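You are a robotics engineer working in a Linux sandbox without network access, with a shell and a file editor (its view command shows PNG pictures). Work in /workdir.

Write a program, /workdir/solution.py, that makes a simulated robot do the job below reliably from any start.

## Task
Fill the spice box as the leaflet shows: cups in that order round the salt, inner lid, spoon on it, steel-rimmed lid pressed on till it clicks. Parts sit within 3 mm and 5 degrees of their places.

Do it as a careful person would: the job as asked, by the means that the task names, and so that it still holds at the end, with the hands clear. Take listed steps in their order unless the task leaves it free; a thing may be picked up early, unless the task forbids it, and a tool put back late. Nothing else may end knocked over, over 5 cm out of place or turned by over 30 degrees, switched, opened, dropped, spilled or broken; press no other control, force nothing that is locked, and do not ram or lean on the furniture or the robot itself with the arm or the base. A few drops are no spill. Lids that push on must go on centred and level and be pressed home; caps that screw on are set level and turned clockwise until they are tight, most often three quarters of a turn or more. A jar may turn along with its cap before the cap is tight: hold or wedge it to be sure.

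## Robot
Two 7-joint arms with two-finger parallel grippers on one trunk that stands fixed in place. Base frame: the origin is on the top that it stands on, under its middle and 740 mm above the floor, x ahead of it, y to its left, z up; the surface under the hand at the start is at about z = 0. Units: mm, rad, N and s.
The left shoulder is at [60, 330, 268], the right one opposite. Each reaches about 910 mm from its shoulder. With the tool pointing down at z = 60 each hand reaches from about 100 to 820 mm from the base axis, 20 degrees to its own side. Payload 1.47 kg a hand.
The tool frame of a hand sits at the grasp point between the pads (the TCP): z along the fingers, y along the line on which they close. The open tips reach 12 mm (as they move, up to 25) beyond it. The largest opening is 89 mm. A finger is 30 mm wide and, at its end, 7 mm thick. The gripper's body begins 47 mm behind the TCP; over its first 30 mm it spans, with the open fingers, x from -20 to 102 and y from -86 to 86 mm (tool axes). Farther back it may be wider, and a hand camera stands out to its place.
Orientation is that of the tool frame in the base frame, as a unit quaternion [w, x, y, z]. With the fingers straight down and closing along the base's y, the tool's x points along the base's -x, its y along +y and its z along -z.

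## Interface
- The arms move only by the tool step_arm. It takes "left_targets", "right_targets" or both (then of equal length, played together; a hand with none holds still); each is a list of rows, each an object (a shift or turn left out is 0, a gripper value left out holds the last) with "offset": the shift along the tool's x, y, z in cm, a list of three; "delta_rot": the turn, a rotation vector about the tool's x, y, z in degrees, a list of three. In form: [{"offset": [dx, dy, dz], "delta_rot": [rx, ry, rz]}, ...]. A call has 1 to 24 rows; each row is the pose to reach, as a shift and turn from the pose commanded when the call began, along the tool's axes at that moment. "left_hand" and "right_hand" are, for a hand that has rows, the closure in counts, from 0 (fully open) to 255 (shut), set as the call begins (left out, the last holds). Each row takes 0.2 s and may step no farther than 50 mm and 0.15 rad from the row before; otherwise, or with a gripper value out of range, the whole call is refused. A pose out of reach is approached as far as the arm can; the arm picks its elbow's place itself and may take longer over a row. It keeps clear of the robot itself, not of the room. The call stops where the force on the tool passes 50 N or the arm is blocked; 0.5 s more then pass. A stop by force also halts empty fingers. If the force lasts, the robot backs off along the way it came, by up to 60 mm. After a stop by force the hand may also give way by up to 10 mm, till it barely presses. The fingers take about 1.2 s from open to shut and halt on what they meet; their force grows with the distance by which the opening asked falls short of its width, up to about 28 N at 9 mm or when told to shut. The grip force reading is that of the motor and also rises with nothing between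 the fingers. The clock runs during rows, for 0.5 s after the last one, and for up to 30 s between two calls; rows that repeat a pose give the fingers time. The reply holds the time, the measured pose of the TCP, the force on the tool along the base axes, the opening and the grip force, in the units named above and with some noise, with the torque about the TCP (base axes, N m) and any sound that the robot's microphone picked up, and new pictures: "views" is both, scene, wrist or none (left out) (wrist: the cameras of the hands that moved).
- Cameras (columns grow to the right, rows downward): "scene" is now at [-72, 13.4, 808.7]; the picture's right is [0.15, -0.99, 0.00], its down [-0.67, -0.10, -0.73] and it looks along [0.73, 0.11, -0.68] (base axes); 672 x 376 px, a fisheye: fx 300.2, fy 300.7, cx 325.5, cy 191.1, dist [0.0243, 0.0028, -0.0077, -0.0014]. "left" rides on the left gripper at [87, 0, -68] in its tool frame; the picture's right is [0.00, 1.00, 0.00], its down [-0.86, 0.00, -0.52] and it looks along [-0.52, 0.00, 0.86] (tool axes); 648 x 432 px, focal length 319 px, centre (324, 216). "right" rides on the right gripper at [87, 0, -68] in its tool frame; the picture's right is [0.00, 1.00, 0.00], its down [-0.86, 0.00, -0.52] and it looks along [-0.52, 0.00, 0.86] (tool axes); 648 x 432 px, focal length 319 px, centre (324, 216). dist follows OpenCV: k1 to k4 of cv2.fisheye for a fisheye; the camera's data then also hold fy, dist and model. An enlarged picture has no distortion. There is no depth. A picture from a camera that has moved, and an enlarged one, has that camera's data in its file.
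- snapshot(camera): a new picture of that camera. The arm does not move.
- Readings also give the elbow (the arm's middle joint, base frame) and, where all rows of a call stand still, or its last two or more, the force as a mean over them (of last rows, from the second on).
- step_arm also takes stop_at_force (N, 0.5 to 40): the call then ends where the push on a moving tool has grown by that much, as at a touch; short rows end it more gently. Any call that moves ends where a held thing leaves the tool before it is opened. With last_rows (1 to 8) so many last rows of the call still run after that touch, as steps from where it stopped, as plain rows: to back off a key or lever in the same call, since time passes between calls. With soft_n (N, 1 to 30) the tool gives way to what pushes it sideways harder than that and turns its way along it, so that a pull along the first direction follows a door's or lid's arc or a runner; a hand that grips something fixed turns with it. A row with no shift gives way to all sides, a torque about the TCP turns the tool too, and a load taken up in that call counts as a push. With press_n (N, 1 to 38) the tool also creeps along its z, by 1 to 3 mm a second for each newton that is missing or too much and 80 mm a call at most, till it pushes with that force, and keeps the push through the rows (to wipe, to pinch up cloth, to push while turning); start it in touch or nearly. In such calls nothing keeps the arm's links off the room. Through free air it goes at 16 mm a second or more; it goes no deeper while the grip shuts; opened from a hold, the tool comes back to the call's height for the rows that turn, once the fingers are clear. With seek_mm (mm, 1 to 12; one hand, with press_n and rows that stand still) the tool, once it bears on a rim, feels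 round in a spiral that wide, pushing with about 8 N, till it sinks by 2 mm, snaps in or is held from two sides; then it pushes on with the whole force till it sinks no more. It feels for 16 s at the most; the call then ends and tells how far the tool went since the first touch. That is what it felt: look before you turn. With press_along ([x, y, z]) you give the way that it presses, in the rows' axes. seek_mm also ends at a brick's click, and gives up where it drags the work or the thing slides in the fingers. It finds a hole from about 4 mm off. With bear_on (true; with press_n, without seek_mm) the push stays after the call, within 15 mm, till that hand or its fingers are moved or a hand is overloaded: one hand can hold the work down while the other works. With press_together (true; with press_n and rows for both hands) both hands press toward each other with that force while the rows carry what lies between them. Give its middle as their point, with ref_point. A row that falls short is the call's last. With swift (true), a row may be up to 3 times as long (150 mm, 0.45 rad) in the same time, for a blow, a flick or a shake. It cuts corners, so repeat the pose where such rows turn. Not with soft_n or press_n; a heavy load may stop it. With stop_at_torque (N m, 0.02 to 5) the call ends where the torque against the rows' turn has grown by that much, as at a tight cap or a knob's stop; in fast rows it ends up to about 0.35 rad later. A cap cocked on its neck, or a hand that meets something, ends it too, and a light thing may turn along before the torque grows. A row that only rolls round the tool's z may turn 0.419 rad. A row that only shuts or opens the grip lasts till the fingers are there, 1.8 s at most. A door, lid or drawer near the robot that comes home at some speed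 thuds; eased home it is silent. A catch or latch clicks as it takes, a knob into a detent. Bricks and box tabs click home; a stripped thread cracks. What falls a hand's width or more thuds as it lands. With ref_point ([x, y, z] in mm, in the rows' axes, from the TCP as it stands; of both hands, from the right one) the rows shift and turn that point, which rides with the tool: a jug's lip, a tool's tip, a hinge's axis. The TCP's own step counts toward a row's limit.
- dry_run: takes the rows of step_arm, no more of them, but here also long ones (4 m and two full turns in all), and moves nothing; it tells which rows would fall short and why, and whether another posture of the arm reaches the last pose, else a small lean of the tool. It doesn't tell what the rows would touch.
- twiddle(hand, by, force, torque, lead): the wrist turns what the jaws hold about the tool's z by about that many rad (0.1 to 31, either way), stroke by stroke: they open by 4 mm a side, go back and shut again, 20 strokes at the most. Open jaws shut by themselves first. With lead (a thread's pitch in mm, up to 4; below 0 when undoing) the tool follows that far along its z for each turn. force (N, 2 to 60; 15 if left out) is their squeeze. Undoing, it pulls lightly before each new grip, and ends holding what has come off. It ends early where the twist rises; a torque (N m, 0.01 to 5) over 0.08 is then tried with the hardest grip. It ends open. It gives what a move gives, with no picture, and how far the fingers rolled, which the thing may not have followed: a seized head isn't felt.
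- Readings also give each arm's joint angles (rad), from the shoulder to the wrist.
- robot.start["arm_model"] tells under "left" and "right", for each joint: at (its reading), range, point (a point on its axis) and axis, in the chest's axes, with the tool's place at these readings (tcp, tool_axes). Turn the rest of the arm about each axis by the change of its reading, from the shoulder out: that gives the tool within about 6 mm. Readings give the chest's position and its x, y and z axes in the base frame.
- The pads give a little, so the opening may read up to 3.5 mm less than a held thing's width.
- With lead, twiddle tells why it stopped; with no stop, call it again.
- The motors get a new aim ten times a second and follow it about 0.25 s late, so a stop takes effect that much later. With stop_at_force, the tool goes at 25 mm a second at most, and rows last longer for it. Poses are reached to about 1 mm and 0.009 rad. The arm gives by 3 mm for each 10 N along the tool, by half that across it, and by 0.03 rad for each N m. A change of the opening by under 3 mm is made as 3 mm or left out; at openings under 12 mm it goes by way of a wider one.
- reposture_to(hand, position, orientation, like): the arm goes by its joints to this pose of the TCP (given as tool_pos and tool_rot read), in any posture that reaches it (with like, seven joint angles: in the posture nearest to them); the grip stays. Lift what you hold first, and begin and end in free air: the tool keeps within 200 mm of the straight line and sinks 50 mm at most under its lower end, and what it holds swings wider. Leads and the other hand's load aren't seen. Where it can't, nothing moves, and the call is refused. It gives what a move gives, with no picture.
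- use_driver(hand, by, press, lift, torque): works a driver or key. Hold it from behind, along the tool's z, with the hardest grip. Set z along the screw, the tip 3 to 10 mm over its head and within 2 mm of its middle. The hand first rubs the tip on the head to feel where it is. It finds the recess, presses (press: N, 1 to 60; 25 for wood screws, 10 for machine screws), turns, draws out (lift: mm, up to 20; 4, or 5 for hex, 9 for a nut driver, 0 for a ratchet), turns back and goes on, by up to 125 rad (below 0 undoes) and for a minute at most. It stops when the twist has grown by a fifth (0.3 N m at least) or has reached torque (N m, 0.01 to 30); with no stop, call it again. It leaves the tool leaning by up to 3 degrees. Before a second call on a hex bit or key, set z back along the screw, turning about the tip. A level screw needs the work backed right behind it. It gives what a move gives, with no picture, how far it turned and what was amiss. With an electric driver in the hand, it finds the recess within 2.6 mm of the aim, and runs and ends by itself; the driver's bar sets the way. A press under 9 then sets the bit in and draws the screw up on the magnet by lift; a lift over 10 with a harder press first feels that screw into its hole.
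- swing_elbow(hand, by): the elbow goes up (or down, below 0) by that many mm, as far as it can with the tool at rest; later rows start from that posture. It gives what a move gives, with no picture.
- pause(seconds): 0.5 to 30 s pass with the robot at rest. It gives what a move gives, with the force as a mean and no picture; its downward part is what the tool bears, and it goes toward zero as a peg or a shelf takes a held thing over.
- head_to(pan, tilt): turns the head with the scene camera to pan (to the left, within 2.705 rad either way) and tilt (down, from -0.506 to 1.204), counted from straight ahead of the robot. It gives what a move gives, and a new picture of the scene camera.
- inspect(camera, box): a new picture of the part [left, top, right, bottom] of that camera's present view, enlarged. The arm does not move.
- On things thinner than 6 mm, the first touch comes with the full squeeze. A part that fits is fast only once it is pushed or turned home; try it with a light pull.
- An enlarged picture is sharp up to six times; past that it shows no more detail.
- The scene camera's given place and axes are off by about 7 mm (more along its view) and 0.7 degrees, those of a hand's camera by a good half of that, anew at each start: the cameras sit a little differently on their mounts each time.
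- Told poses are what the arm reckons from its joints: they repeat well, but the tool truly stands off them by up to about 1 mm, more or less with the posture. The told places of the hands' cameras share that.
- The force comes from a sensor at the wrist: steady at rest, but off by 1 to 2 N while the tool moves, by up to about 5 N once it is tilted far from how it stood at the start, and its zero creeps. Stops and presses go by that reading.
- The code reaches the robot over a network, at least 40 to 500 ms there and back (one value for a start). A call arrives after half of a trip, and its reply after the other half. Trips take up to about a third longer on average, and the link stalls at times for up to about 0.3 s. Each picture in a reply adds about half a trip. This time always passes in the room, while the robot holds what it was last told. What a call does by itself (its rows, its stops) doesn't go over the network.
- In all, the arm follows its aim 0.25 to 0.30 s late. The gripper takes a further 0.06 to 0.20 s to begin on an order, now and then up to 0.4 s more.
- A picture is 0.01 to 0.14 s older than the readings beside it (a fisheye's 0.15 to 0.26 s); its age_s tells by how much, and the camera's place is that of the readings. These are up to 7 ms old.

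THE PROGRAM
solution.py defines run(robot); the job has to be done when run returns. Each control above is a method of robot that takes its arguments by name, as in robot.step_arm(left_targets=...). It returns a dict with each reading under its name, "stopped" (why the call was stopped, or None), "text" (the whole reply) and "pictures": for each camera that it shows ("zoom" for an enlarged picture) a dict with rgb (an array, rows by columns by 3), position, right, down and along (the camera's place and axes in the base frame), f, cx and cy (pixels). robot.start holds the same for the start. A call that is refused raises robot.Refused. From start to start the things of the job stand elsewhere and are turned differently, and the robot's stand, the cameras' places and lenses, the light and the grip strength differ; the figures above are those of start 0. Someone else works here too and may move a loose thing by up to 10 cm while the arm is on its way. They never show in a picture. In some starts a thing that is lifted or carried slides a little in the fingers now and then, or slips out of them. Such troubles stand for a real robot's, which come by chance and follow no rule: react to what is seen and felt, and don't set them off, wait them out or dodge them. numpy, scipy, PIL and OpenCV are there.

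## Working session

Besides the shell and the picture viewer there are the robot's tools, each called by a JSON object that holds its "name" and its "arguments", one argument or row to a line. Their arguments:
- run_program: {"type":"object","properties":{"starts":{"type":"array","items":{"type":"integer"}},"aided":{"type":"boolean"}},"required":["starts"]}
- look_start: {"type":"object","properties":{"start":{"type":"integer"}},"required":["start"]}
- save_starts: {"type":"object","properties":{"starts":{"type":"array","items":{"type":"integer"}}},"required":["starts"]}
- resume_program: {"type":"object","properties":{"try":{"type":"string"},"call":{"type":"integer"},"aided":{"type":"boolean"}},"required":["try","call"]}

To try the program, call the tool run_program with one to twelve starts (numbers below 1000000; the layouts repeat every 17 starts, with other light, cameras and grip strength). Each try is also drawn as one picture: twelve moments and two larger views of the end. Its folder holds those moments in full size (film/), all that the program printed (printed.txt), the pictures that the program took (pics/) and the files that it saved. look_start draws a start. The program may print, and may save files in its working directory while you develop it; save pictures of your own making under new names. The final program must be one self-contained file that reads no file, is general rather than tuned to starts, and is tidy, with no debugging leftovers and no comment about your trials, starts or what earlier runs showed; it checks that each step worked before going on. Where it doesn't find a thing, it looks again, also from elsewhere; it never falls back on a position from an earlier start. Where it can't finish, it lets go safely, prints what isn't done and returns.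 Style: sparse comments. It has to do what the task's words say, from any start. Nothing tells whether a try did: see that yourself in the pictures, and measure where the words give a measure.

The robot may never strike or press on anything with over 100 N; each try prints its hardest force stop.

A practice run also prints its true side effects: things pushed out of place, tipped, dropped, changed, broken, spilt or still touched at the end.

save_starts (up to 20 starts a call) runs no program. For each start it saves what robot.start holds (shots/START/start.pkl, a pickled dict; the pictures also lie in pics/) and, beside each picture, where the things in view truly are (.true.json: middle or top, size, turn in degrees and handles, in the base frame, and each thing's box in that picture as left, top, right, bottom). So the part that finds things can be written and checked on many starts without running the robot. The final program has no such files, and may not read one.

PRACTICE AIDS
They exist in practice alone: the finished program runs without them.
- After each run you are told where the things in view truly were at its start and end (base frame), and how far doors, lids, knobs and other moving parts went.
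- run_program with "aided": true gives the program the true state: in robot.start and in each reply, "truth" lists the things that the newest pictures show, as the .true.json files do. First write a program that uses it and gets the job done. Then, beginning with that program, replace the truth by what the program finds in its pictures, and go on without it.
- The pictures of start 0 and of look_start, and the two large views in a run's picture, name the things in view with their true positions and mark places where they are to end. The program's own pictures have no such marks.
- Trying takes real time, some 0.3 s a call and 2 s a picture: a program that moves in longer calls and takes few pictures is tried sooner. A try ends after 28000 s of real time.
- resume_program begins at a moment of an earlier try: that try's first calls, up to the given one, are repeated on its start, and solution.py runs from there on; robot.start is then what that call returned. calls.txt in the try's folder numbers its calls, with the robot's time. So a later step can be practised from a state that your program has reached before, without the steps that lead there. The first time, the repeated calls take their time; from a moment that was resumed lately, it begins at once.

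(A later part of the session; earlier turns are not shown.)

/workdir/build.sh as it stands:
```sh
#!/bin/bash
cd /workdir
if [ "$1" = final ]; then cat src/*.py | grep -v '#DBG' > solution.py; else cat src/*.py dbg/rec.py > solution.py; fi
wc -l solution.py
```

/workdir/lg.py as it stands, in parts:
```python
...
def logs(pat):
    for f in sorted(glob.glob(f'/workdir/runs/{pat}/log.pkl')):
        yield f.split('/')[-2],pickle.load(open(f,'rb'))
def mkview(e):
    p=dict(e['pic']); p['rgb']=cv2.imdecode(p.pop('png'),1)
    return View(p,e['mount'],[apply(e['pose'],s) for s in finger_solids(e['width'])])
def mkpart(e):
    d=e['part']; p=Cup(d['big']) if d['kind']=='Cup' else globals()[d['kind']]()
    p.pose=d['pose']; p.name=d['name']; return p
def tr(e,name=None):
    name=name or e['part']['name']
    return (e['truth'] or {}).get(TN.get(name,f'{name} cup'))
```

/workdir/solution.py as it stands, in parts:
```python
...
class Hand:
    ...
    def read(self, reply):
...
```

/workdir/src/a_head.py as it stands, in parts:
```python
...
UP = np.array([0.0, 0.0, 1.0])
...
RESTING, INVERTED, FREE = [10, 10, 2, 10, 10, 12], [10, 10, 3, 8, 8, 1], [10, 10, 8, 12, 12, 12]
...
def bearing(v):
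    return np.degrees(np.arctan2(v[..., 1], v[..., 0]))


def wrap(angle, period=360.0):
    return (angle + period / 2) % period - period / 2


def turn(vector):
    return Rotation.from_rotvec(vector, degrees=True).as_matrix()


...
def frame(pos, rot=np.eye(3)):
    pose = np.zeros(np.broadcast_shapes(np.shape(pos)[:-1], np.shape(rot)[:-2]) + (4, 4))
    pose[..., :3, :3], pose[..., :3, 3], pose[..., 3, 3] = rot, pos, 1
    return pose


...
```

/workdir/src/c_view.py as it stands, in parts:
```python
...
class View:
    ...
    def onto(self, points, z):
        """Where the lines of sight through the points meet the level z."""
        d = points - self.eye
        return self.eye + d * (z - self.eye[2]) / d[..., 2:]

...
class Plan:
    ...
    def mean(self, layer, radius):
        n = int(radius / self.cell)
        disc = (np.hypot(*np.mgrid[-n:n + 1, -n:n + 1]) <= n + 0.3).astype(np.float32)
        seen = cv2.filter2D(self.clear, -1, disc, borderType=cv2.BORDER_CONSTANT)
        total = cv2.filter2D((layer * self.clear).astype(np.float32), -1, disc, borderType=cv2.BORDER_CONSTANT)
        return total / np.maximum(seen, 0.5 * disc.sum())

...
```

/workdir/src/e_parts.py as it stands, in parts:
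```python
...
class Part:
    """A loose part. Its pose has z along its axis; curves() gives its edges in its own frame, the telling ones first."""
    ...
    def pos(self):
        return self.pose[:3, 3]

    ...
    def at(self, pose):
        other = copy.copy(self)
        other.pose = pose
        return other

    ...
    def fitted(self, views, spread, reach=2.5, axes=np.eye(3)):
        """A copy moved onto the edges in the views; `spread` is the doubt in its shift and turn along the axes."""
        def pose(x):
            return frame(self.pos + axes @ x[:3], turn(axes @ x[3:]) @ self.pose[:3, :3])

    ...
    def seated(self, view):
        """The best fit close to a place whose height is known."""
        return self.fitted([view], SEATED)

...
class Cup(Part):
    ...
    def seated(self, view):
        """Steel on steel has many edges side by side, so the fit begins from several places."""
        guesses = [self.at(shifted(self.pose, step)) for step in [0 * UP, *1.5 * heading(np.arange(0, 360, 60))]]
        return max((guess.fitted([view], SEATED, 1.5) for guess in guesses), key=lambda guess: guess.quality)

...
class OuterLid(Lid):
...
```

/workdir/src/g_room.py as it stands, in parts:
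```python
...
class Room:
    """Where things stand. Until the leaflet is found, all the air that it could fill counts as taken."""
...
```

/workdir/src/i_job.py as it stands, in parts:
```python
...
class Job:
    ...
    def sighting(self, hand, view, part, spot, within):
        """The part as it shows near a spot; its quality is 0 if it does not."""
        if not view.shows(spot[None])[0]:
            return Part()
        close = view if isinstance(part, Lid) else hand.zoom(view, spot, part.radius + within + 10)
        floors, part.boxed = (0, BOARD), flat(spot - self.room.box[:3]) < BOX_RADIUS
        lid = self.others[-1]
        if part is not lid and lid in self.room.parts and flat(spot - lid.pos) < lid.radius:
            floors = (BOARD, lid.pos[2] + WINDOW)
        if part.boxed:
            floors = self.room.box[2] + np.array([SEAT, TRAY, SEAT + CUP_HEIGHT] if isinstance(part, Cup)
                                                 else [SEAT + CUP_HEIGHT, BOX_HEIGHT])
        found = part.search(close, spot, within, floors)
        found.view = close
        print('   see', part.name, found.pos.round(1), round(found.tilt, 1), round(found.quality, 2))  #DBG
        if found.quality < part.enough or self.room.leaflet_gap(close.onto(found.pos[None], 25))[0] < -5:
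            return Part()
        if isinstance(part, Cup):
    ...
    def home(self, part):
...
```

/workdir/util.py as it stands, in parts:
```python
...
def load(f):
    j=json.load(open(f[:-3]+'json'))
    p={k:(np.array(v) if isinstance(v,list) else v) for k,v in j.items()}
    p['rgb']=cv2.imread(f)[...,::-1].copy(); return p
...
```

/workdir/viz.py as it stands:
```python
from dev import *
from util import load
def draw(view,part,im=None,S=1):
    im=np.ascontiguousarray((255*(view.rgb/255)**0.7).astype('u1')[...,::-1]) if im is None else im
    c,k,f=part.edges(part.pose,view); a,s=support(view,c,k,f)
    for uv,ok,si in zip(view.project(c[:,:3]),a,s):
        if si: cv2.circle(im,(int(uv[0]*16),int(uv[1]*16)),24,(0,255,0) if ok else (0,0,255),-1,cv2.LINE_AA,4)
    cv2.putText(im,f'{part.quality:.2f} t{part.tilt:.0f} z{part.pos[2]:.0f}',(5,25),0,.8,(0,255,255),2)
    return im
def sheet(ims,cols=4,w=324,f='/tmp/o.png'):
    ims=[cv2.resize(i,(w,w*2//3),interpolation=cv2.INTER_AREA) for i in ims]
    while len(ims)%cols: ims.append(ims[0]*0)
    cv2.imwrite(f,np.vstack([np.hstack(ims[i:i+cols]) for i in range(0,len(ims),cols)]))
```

```bash
cd /workdir && grep -n "refusal" src/*.py
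```

```text
src/i_job.py:41:        except self.robot.Refused as refusal:
src/i_job.py:42:            print('   refused', hand.name, pose[:3, 3].round(0), posture.round(1), str(refusal)[:60])  #DBG
```

```bash
cd /workdir && sed -i 's/except self.robot.Refused as refusal:/except self.robot.Refused:/; /str(refusal)\[:60\]/d' src/i_job.py && ./build.sh final && python3 -c "import ast;ast.parse(open('solution.py').read());print('ok')" && grep -n "refusal\|DBG" solution.py; cp solution.py final_a.py; python3 -c "
print([(s,s%17) for s in range(1000,1034)])"; cat runs/030_start305/printed.txt | cut -c1-160 | grep -n -B6 -A8 "no way" | head -70
```

```text
1699 solution.py
ok
[(1000, 14), (1001, 15), (1002, 16), (1003, 0), (1004, 1), (1005, 2), (1006, 3), (1007, 4), (1008, 5), (1009, 6), (1010, 7), (1011, 8), (1012, 9), (1013, 10), (1014, 11), (1015, 12), (1016, 13), (1017, 14), (1018, 15), (1019, 16), (1020, 0), (1021, 1), (1022, 2), (1023, 3), (1024, 4), (1025, 5), (1026, 6), (1027, 7), (1028, 8), (1029, 9), (1030, 10), (1031, 11), (1032, 12), (1033, 13)]
83-   in hand [0.3 0.2 0.3] 1.0 0.83
84-   box 0.71 [340.17 -49.91  11.98  -0.18]
85-   down 0.0 16.2 False [-0.  -0.8] [-0.1, -0.2, -0.8]
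86-   confirm [-0.7  0.5 -0.9] 0.3 0.87
87-DONE chilli powder 332.0
88- plan mustard seed True left 3.8 side 0 lean 13 [ 0.1 -0.6 -0.   2.7  0.   1.2  0.1]
89:   refused right [ 250. -500.  330.] [-0.7 -0.8 -0.   2.4 -0.   1.5  0.1] it found no way there; nothing moved
90-   see mustard seed [267.6 298.6  27.4] 1.4 0.94
91-      colour [ 0.09  0.04  3.82 -4.07] 1 [ 1. 40.]
92-   near [268.6 298.3  29.1] 1.3 0.82
93-   grip 43.7 [ 0.1 -0.   0.2]
94-   in hand [-1.   0.5  1. ] 0.7 0.99
95-   box 0.6 [340.33 -49.39  12.42  -0.38]
96-   down -0.1 16.3 False [-0.   0.2] [0.2, -0.1, -0.2]
97-   confirm [-1.3  0.1 -1.6] 0.6 0.88
--
177-   in hand [0. 0. 0.] 0.0 1.0
178-   box 0.71 [341.03 -50.44  12.45   0.16]
179-   down 0.4 4.4 False [0.6 0.6] [0.0, 0.5, 0.2]
180-   box 0.59 [340.39 -50.42  12.33   0.05]
181-   confirm [ 1.2  1.3 -0.9] 0.2 0.99
182-   see spoon [291.2 -48.4  50.7] 0.6 0.99
183:Trying again: there was no way to take the spoon
184-   see spoon [291.1 -48.5  51. ] 0.5 0.99
185:Trying again: there was no way to take the spoon
186-   see spoon [291.6 -49.   53.8] 0.7 0.87
187- plan spoon True right 3.7 side -90 lean 1 [ 0.9 -0.3 -0.   2.5  0.   0.9  2.4]
188-   see spoon [291.1 -48.8  51.1] 0.4 0.96
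189-   near [291.2 -49.6  52.9] 0.3 0.91
190-   grip 8.7 [ 0.1 -0.6 -2.8]
191-   in hand [0. 0. 0.] 0.0 0.96
192-   box 0.69 [340.73 -50.57  12.37   0.08]
193-   down -0.5 1.2 False [-0.1 -0.9] [-0.2, 0.0, 0.0]
```

```bash
cd /workdir && cat dev.py lg.py dbg/rec.py | head -150; ls runs/030_start305; grep -n "confirm\|see spoon" runs/030*/printed.txt | grep -B1 "see spoon" | grep -A1 confirm | cut -c1-130 | head -40
```

```text
import glob,pickle,time,sys
for _f in sorted(glob.glob('/workdir/src/*.py')): exec(compile(open(_f).read(),_f,'exec'))
np.set_printoptions(precision=2,suppress=True,linewidth=170)
def datasets(sel=None):
    for f in sorted(glob.glob('/workdir/runs/0[01][09]_start*/data.pkl')):
        s=int(f.split('start')[1].split('/')[0])
        if sel is None or s in sel: yield s,pickle.load(open(f,'rb'))
def fs(pos,rot,opening=88.7):
    return [apply(frame(pos,rot),s) for s in finger_solids(opening)]
from viz import *
TN={'inner lid':'flat inner lid','spoon':'brass spice spoon','steel-rimmed lid':'deep window lid'}
def logs(pat):
    for f in sorted(glob.glob(f'/workdir/runs/{pat}/log.pkl')):
        yield f.split('/')[-2],pickle.load(open(f,'rb'))
def mkview(e):
    p=dict(e['pic']); p['rgb']=cv2.imdecode(p.pop('png'),1)
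    return View(p,e['mount'],[apply(e['pose'],s) for s in finger_solids(e['width'])])
def mkpart(e):
    d=e['part']; p=Cup(d['big']) if d['kind']=='Cup' else globals()[d['kind']]()
    p.pose=d['pose']; p.name=d['name']; return p
def tr(e,name=None):
    name=name or e['part']['name']
    return (e['truth'] or {}).get(TN.get(name,f'{name} cup'))


# ---- development recorder
import sys, pickle, traceback
_LOG, _TRUTH = [], {}
class _Spy:
    def __init__(self, robot):
        self._r = robot
    def __getattr__(self, name):
        f = getattr(self._r, name)
        if name in ('start', 'Refused'):
            return f
        def call(**kw):
            r = f(**kw)
            if r.get('truth') is not None:
                tr = r['truth']
                _TRUTH['now'] = {t['name']: t for t in (tr if isinstance(tr, list) else tr.get('things', []))}
            if r.get('stopped') and 'as much as was asked' not in r['stopped']:
                print('   STOP', r['stopped'][:200])
            for line in r['text'].split('\n'):
                if line.startswith('heard'):
                    print('   ', line)
            return r
        return call
_view = Hand.view
def _spy_view(self, picture):
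    f, names, part = sys._getframe(1), [], None
    while f is not None and f.f_code.co_name != 'run':
        names.append(f.f_code.co_name)
        if part is None and isinstance(f.f_locals.get('part'), Part):
            part = f.f_locals['part']
        f = f.f_back
    pic = {k: v for k, v in picture.items() if k != 'rgb'}
    pic['png'] = cv2.imencode('.png', picture['rgb'], [cv2.IMWRITE_PNG_COMPRESSION, 1])[1]
    _LOG.append(dict(stack=names, pic=pic, hand=self.name, pose=self.pose, width=self.width, mount=self.mount.copy(), truth=_TRUTH.get('now'),
                     part=part and dict(kind=type(part).__name__, name=part.name, pose=part.pose, big=getattr(part, 'big', None)),
                     box=_TRUTH['job'].room.box, placed=[p.name for p in _TRUTH['job'].placed], t=self.reply['t']))
    return _view(self, picture)
Hand.view = _spy_view
_init = Job.__init__
def _spy_init(self, robot):
    _TRUTH['job'] = self
    _init(self, robot)
Job.__init__ = _spy_init
_run = run
def run(robot):
    np.set_printoptions(suppress=True, linewidth=200)
    try:
        _run(_Spy(robot))
    except Exception:
        traceback.print_exc(file=sys.stdout)
    pickle.dump(_LOG, open('log.pkl', 'wb'))
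    print(' ' * 3000)
calls.txt
film
film.png
log.pkl
pics
printed.txt
solution.py
runs/030_start301/printed.txt:153:   confirm [-0.3 -0.6  0.9] 0.2 0.87
runs/030_start301/printed.txt:156:   see spoon [ 308.1 -429.1   19.6] 0.2 1.0
--
runs/030_start302/printed.txt:163:   confirm [ 0.5 -0.9  0.4] 0.2 0.84
runs/030_start302/printed.txt:166:   see spoon [ 308.6 -428.6   20.9] 0.5 1.0
--
runs/030_start303/printed.txt:153:   confirm [0.  0.1 0.4] 0.4 0.87
runs/030_start303/printed.txt:156:   see spoon [ 307.  -527.4   20.1] 0.2 1.0
--
runs/030_start304/printed.txt:177:   confirm [ 0.  -0.4  0.5] 0.2 0.89
runs/030_start304/printed.txt:180:   see spoon [ 308.1 -328.5   21.1] 0.2 1.0
--
runs/030_start305/printed.txt:171:   confirm [-0.1 -0.3  0.6] 0.3 0.66
runs/030_start305/printed.txt:174:   see spoon [ 308.6 -428.2   20.3] 0.6 1.0
runs/030_start305/printed.txt:181:   confirm [ 1.2  1.3 -0.9] 0.2 0.99
runs/030_start305/printed.txt:182:   see spoon [291.2 -48.4  50.7] 0.6 0.99
--
runs/030_start306/printed.txt:156:   confirm [-0.3 -0.   0.6] 0.6 0.89
runs/030_start306/printed.txt:159:   see spoon [ 308.4 -428.8   20.8] 0.1 1.0
runs/030_start306/printed.txt:166:   confirm [ 0.6 -1.5 -0.6] 0.5 0.98
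runs/030_start306/printed.txt:167:   see spoon [290.9 -51.3  51.8] 0.7 0.98
--
runs/030_start307/printed.txt:155:   confirm [0.5 0.1 0.4] 0.1 0.84
runs/030_start307/printed.txt:158:   see spoon [ 308.1 -529.4   21.6] 0.8 0.98
--
runs/030_start308/printed.txt:178:   confirm [ 0.5 -0.2  0.5] 0.3 0.84
runs/030_start308/printed.txt:181:   see spoon [ 307.  -428.4   20.2] 0.1 1.0
--
runs/030_start309/printed.txt:158:   confirm [ 0.3 -0.3  0.6] 0.3 0.72
runs/030_start309/printed.txt:161:   see spoon [ 307.6 -479.    20.6] 0.3 1.0
--
runs/030_start310/printed.txt:146:   confirm [-0.3  0.7 -0. ] 0.4 0.81
runs/030_start310/printed.txt:149:   see spoon [ 308.  -529.9   21.9] 0.7 1.0
--
runs/030_start311/printed.txt:165:   confirm [0.6 0.7 0.6] 0.3 0.88
runs/030_start311/printed.txt:168:   see spoon [ 307.1 -527.8   21. ] 0.2 1.0
runs/030_start311/printed.txt:175:   confirm [-0.6  2.  -0.4] 0.3 0.97
runs/030_start311/printed.txt:176:   see spoon [ 288.4 -148.    52.7] 0.5 0.99
--
runs/030_start312/printed.txt:164:   confirm [-0.1 -1.2  0.5] 0.1 0.81
```

```bash
cd /workdir && cat > t90.py <<'EOF'
from dev import *
rows=[]
for name,L in list(logs('029*'))+list(logs('030*')):
    for e in L:
        if not e['part'] or e['part']['kind']!='Spoon': continue
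        if 'zoom' not in e['stack'] or not ('confirm' in e['stack'] or 'sighting' in e['stack']): continue
        t=tr(e)
        if not t: continue
        m=np.array(t.get('middle') or t.get('top'))
        if m[2]<50: continue
        box=e['box']; v=mkview(e); p=mkpart(e)
        tb=[x for k,x in e['truth'].items() if 'box' in k]
        tb=np.array(tb[0].get('middle') or tb[0].get('top')) if tb else None
        z=box[2]+41
        f=p.fitted([v],FREE,4); s=p.at(frame(v.onto(p.pos,z),p.pose[:3,:3])).seated(v)
        snap=v.onto(f.pos,z)
        true=(m-tb)[:2]
        rows.append(np.r_[(f.pos-box[:3])[:2]-true,(snap-box[:3])[:2]-true,(s.pos-box[:3])[:2]-true,f.pos[2]-z])
        print(name,e['stack'][1:3],true,rows[-1],round(f.tilt,1))
rows=np.array(rows); print(rows.mean(0),np.sqrt((rows**2).mean(0)))
EOF
python3 t90.py 2>&1 | tail -60
```

```text
Traceback (most recent call last):
  File "/workdir/t90.py", line 3, in <module>
    for name,L in list(logs('029*'))+list(logs('030*')):
                       ^^^^
NameError: name 'logs' is not defined
```

```bash
cd /workdir && sed -i '1a from lg import *' t90.py && head -3 lg.py && python3 t90.py 2>&1 | tail -60
```

```text
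from viz import *
TN={'inner lid':'flat inner lid','spoon':'brass spice spoon','steel-rimmed lid':'deep window lid'}
def logs(pat):
Traceback (most recent call last):
  File "/workdir/t90.py", line 11, in <module>
    if m[2]<50: continue
       ~^^^
IndexError: too many indices for array: array is 0-dimensional, but 1 were indexed
```

```bash
cd /workdir && python3 - <<'EOF'
import pickle
L=pickle.load(open('runs/030_start305/log.pkl','rb'))
e=[e for e in L if e['part'] and e['part']['kind']=='Spoon'][-1]
for k,v in e['truth'].items():
    if 'spoon' in k or 'box' in k: print(k,v)
EOF
```

```text
round spice box {'name': 'round spice box', 'centre': [340.0, -50.0, 37.0], 'size': [212.0, 212.0, 50.0], 'yaw': -90.0, 'tilt': 0, 'foot_top_z': [12.0, 62.0]}
brass spice spoon {'name': 'brass spice spoon', 'centre': [290.0, -51.0, 59.0], 'size': [82.0, 24.0, 11.0], 'yaw': -90.0, 'tilt': 0, 'foot_top_z': [53.0, 64.0]}
spice box leaflet {'name': 'spice box leaflet', 'centre': [645.0, 150.0, 133.0], 'size': [420.0, 193.0, 265.0], 'yaw': -90.0, 'tilt': 0, 'foot_top_z': [0.0, 265.0]}
```

```bash
cd /workdir && sed -i "s/t.get('middle') or t.get('top')/t['centre']/; s/tb\[0\].get('middle') or tb\[0\].get('top')/tb[0]['centre']/; s/if 'box' in k\]/if 'round spice box' in k]/" t90.py && python3 t90.py 2>&1 | tail -70
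```

```text
029_start183 ['confirm', 'shift'] [-51.   1.] [ 0.21  2.11  0.18 -0.02  0.28  0.   -4.57] 4.0
029_start205 ['confirm', 'shift'] [-49.   1.] [ 0.04  0.8   0.05 -0.03  0.06  0.15 -1.82] 0.8
029_start206 ['confirm', 'shift'] [-50.   0.] [-0.58  2.71 -0.47 -0.32 -0.43 -0.25 -6.47] 4.4
029_start207 ['confirm', 'shift'] [-49.   0.] [-0.6   3.47 -0.6   0.08 -0.5   0.28 -7.54] 4.7
029_start208 ['confirm', 'shift'] [-50.   2.] [-0.18  3.91 -0.24  0.26 -0.14  0.38 -7.65] 4.9
029_start208 ['sighting', 'recognise'] [-50.   2.] [-0.14  1.15 -0.16 -0.05 -0.17  0.22 -2.52] 0.8
029_start208 ['sighting', 'recognise'] [-50.   2.] [-0.28  4.31 -0.4   0.39 -0.27  0.59 -7.88] 5.1
029_start208 ['confirm', 'shift'] [-50.   1.] [-0.11  3.69 -0.15  0.14 -0.1   0.26 -7.6 ] 4.5
029_start209 ['confirm', 'shift'] [-50.   1.] [ 0.31  3.07  0.26 -0.57  0.39 -0.42 -7.98] 5.3
029_start210 ['confirm', 'shift'] [-49.   2.] [-0.15  3.69 -0.21 -0.31 -0.18 -0.1  -8.39] 4.9
029_start212 ['confirm', 'shift'] [-51.   1.] [ 0.41  2.73  0.39 -0.6   0.54 -0.41 -7.35] 5.1
029_start214 ['confirm', 'shift'] [-50.   0.] [ 0.24  2.33  0.29  0.22  0.39  0.34 -5.01] 4.1
029_start215 ['confirm', 'shift'] [-50.  -2.] [-0.24  3.85 -0.34  0.36 -0.19  0.57 -7.92] 5.1
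029_start217 ['confirm', 'shift'] [-51.   0.] [-0.18  3.27 -0.33  0.   -0.3   0.18 -6.98] 4.2
029_start219 ['confirm', 'shift'] [-50.   0.] [ 0.29  3.43  0.27  0.44  0.4   0.56 -6.41] 4.4
030_start301 ['confirm', 'shift'] [-49.   1.] [-0.11  0.54 -0.09 -0.12 -0.12 -0.05 -1.42] 1.0
030_start302 ['confirm', 'shift'] [-49.   1.] [-0.2   3.47 -0.27  0.19 -0.21  0.32 -6.92] 4.8
030_start303 ['confirm', 'shift'] [-51.   0.] [-0.1   0.58 -0.15 -0.21 -0.11  0.03 -1.75] 0.7
030_start304 ['confirm', 'shift'] [-50.   0.] [-0.09  3.11 -0.16  0.23 -0.03  0.33 -6.27] 4.9
030_start305 ['confirm', 'shift'] [-49.   1.] [-0.11  0.88 -0.11 -0.22 -0.12  0.21 -2.21] 0.5
030_start305 ['sighting', 'recognise'] [-49.   1.] [-0.22  1.05 -0.21 -0.25 -0.2   0.17 -2.62] 0.6
030_start305 ['sighting', 'recognise'] [-49.   1.] [-0.43  4.59 -0.39 -0.09 -0.23  0.35 -9.38] 6.0
030_start305 ['sighting', 'recognise'] [-49.   1.] [0.51 0.63 0.21 0.49 0.18 0.38 1.42] 12.5
030_start305 ['sighting', 'recognise'] [-49.   1.] [-0.36  1.49 -0.3  -0.56 -0.32 -0.12 -4.07] 1.5
030_start305 ['confirm', 'shift'] [-50.  -1.] [ 0.51  1.85  0.5   0.47  0.52  0.89 -2.8 ] 1.0
030_start306 ['confirm', 'shift'] [-50.  -1.] [ 0.34  2.79  0.25 -0.6   0.33 -0.43 -6.96] 4.9
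030_start306 ['sighting', 'recognise'] [-50.  -1.] [ 0.3   3.06  0.2  -0.63  0.34 -0.45 -7.59] 5.4
030_start307 ['confirm', 'shift'] [-51.   0.] [ 0.4   0.22  0.29 -0.95  0.3  -0.68 -2.6 ] 1.4
030_start308 ['confirm', 'shift'] [-51.   1.] [-0.54  2.29 -0.51 -0.37 -0.37 -0.34 -5.64] 4.1
030_start309 ['confirm', 'shift'] [-51.   1.] [-0.35  3.69 -0.27  0.38 -0.17  0.51 -7.27] 4.8
030_start310 ['confirm', 'shift'] [-50.   0.] [-0.4   2.88 -0.34 -0.63 -0.23 -0.53 -7.64] 5.2
030_start311 ['confirm', 'shift'] [-51.   2.] [ 0.1   2.66  0.01 -0.43  0.11 -0.36 -6.83] 4.7
030_start311 ['sighting', 'recognise'] [-51.   2.] [ 0.05  2.84 -0.05 -0.45 -0.   -0.43 -7.3 ] 5.1
030_start311 ['sighting', 'recognise'] [-51.   2.] [ 0.07  2.54 -0.09 -0.62  0.03 -0.44 -6.68] 4.6
030_start311 ['confirm', 'shift'] [-51.   0.] [ 0.02  2.6  -0.07 -0.17  0.03 -0.09 -6.4 ] 4.5
030_start312 ['confirm', 'shift'] [-52.   3.] [ 0.61  3.86  0.47 -0.06  0.55  0.27 -8.22] 4.8
030_start312 ['sighting', 'recognise'] [-52.   3.] [ 0.41  3.13  0.29 -0.19  0.46  0.15 -6.97] 4.7
030_start312 ['sighting', 'recognise'] [-52.   3.] [ 0.45  3.81  0.31 -0.17  0.47  0.27 -8.36] 5.7
030_start312 ['sighting', 'recognise'] [-52.   3.] [1.08 0.52 0.6  0.32 0.88 0.17 2.34] 14.2
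030_start312 ['sighting', 'recognise'] [-52.   3.] [ 0.53  3.39  0.41 -0.23  0.51 -0.02 -7.51] 4.9
030_start312 ['confirm', 'shift'] [-50.   1.] [ 0.06  4.46 -0.13  0.64 -0.07  0.93 -8.07] 5.1
[ 0.04  2.62 -0.03 -0.1   0.06  0.08 -5.7 ] [0.37 2.89 0.31 0.39 0.33 0.39 6.34]
```

```bash
cd /workdir && python3 - <<'EOF'
p='src/i_job.py'
s=open(p).read()
old="""            return Part()
        if isinstance(part, Cup):
            sunk ="""
new="""            return Part()
        if isinstance(part, Spoon) and part.boxed and found.tilt < 7:  # one view hardly tells its height; the lid's is known
            level = frame(close.onto(found.pos, self.home(part)[2, 3]), turn(bearing(found.pose[:3, 0]) * UP))
            settled = found.at(level).seated(close)
            found = settled if settled.quality > found.quality - 0.1 else found
        if isinstance(part, Cup):
            sunk ="""
print(s.count(old))
if s.count(old)==1:
    open(p,'w').write(s.replace(old,new))
EOF
grep -n -A42 "def sighting" src/i_job.py
```

```text
1
186:    def sighting(self, hand, view, part, spot, within):
187-        """The part as it shows near a spot; its quality is 0 if it does not."""
188-        if not view.shows(spot[None])[0]:
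189-            return Part()
190-        close = view if isinstance(part, Lid) else hand.zoom(view, spot, part.radius + within + 10)
191-        floors, part.boxed = (0, BOARD), flat(spot - self.room.box[:3]) < BOX_RADIUS
192-        lid = self.others[-1]
193-        if part is not lid and lid in self.room.parts and flat(spot - lid.pos) < lid.radius:
194-            floors = (BOARD, lid.pos[2] + WINDOW)
195-        if part.boxed:
196-            floors = self.room.box[2] + np.array([SEAT, TRAY, SEAT + CUP_HEIGHT] if isinstance(part, Cup)
197-                                                 else [SEAT + CUP_HEIGHT, BOX_HEIGHT])
198-        found = part.search(close, spot, within, floors)
199-        found.view = close
200-        print('   see', part.name, found.pos.round(1), round(found.tilt, 1), round(found.quality, 2))  #DBG
201-        if found.quality < part.enough or self.room.leaflet_gap(close.onto(found.pos[None], 25))[0] < -5:
202-            return Part()
203-        if isinstance(part, Spoon) and part.boxed and found.tilt < 7:  # one view hardly tells its height; the lid's is known
204-            level = frame(close.onto(found.pos, self.home(part)[2, 3]), turn(bearing(found.pose[:3, 0]) * UP))
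205-            settled = found.at(level).seated(close)
206-            found = settled if settled.quality > found.quality - 0.1 else found
207-        if isinstance(part, Cup):
208-            sunk = close.onto(found.rim, self.room.box[2] + SEAT + CUP_HEIGHT) - found.rim
209-            if found.tilt < 4 and abs(sunk[2]) < 10 and flat(wells(self.room.box) - found.rim - sunk).min() < 4:
210-                found.pose = shifted(found.pose, sunk)  # level and over a well, it can only stand in it
211-            colour = found.colour_in(close)
212-            if colour is not None and part.name:
213-                costs = dict(zip(SPICES, mismatch(found, colour)))
214-                print('      colour', colour.round(2), round(costs[part.name]), np.sort(list(costs.values()))[:2].round(0))  #DBG
215-                found.quality = 1.0 * (costs[part.name] < min(*costs.values(), 45) + 2)
216-            elif (any(np.linalg.norm(found.pos - other.pos) < 30 for other in self.cups if other is not part)
217-                  or self.showing(close, part, found.pose, 12) > found.quality - 0.2):
218-                return Part()
219-            elif colour is not None:
220-                found.colour = colour
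221-        return found
222-
223-    def recognise(self, hand, view, part, radius):
224-        """Takes over the best sighting of the part where it was or within some distance."""
225-        best = self.sighting(hand, view, part, part.pos, 24)
226-        if best.quality < part.enough + 0.12:
227-            cup = isinstance(part, Cup)
228-            spots = part.spots(view) + [*wells(self.room.box) + 25 * UP] * cup
```

```bash
cd /workdir && cat > t91.py <<'EOF'
from dev import *
from lg import *
import types
rows=[]
for name,L in list(logs('029*'))+list(logs('030*')):
    for e in L:
        if not e['part'] or e['part']['kind']!='Spoon': continue
        if 'zoom' not in e['stack'] or not ('confirm' in e['stack'] or 'sighting' in e['stack']): continue
        t=tr(e)
        if not t or t['centre'][2]<50: continue
        v=mkview(e); p=mkpart(e)
        job=Job.__new__(Job); job.room=Room([np.array([60,330,268.]),np.array([60,-330,268.])]); job.room.box=e['box']
        job.room.leaflet=frame([2000,0,0]); job.others=[p,OuterLid()]
        hand=types.SimpleNamespace(zoom=lambda *a:v)
        f=job.sighting(hand,v,p,p.pos,24)
        true=(np.array(t['centre'])-e['truth']['round spice box']['centre'])[:2]
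        rows.append(np.r_[(f.pos-e['box'][:3])[:2]-true,f.pos[2]-e['box'][2]-41,f.tilt,f.quality,wrap(bearing(f.pose[:3,0])-t['yaw'])])
        print(name,true,rows[-1])
rows=np.array(rows); print(rows.mean(0),np.sqrt((rows**2).mean(0)))
EOF
python3 t91.py 2>&1 | grep -v "^   see" | tail -70
```

```text
029_start183 [-51.   1.] [ 0.28 -0.   -0.2   0.26  1.   -0.03]
029_start205 [-49.   1.] [ 0.06  0.15 -0.4   0.06  0.99 -0.35]
029_start206 [-50.   0.] [-0.43 -0.25 -0.42  0.18  1.   -0.74]
029_start207 [-49.   0.] [-0.5   0.28 -0.62  0.15  0.99 -1.16]
029_start208 [-50.   2.] [-0.13  0.36 -0.52  0.21  0.98 -1.05]
029_start208 [-50.   2.] [-0.17  0.22 -0.54  0.29  0.99 -0.96]
029_start208 [-50.   2.] [-0.26  0.58 -0.65  0.17  0.99 -0.97]
029_start208 [-50.   1.] [-0.1   0.26 -0.52  0.04  0.98 -1.01]
029_start209 [-50.   1.] [ 0.39 -0.42 -0.59  0.22  1.   -0.82]
029_start210 [-49.   2.] [-0.18 -0.11 -0.7   0.28  0.98 -0.09]
029_start212 [-51.   1.] [ 0.54 -0.41 -0.69  0.15  1.   -0.14]
029_start214 [-50.   0.] [ 0.39  0.34 -0.42  0.38  0.98 -0.89]
029_start215 [-50.  -2.] [-0.19  0.57 -0.83  0.23  0.99 -0.21]
029_start217 [-51.   0.] [-0.31  0.18 -0.53  0.2   0.98 -1.  ]
029_start219 [-50.   0.] [ 0.4   0.56 -0.42  0.25  0.95 -0.65]
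030_start301 [-49.   1.] [-0.1  -0.07 -0.14  0.34  0.98 -1.02]
030_start302 [-49.   1.] [-0.21  0.32 -0.49  0.44  0.99 -0.41]
030_start303 [-51.   0.] [-0.12  0.03 -0.52  0.08  0.99 -1.03]
030_start304 [-50.   0.] [-0.03  0.33 -0.36  0.2   0.99 -0.8 ]
030_start305 [-49.   1.] [-0.12  0.21 -0.89  0.19  0.99 -0.24]
030_start305 [-49.   1.] [-0.2   0.17 -0.86  0.26  1.   -0.16]
030_start305 [-49.   1.] [-0.23  0.26 -0.95  0.11  0.96 -0.17]
030_start305 [-49.   1.] [0.18 0.36 0.27 0.69 0.87 0.11]
030_start305 [-49.   1.] [-0.3  -0.07 -0.94  0.27  0.91 -0.09]
030_start305 [-50.  -1.] [ 0.52  0.89 -0.85  0.06  0.95 -0.84]
030_start306 [-50.  -1.] [ 0.33 -0.43 -0.56  0.49  0.98 -0.12]
030_start306 [-50.  -1.] [ 0.34 -0.45 -0.62  0.44  0.98 -0.15]
030_start307 [-51.   0.] [ 0.3  -0.68 -0.6   0.33  0.98 -0.29]
030_start308 [-51.   1.] [-0.38 -0.33 -0.29  0.38  0.98 -0.62]
030_start309 [-51.   1.] [-0.17  0.52 -0.56  0.3   1.   -0.71]
030_start310 [-50.   0.] [-0.23 -0.53 -0.66  0.23  1.   -0.4 ]
030_start311 [-51.   2.] [ 0.11 -0.36 -0.37  0.33  0.97 -0.15]
030_start311 [-51.   2.] [-0.   -0.43 -0.23  0.43  0.99  0.01]
030_start311 [-51.   2.] [ 0.03 -0.51 -0.39  0.27  0.99 -0.06]
030_start311 [-51.   0.] [ 0.03 -0.09 -0.4   0.24  0.99 -0.18]
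030_start312 [-52.   3.] [ 0.55  0.27 -0.93  0.1   0.99 -0.4 ]
030_start312 [-52.   3.] [ 0.47  0.14 -0.79  0.25  0.94 -0.36]
030_start312 [-52.   3.] [ 0.47  0.23 -0.9   0.23  0.94 -0.29]
030_start312 [-52.   3.] [ 0.88  0.16  0.69  0.77  0.82 -0.02]
030_start312 [-52.   3.] [ 0.53  0.03 -0.79  0.51  0.99 -0.27]
030_start312 [-50.   1.] [-0.07  0.93 -0.87  0.09  0.99 -0.28]
[ 0.06  0.08 -0.54  0.27  0.97 -0.46] [0.33 0.39 0.62 0.31 0.98 0.59]
```

```bash
cd /workdir && ./build.sh final && python3 -c "import ast;ast.parse(open('solution.py').read());print('ok')" && grep -c "DBG" solution.py; cp solution.py final_a.py
```

```text
1703 solution.py
ok
0
```

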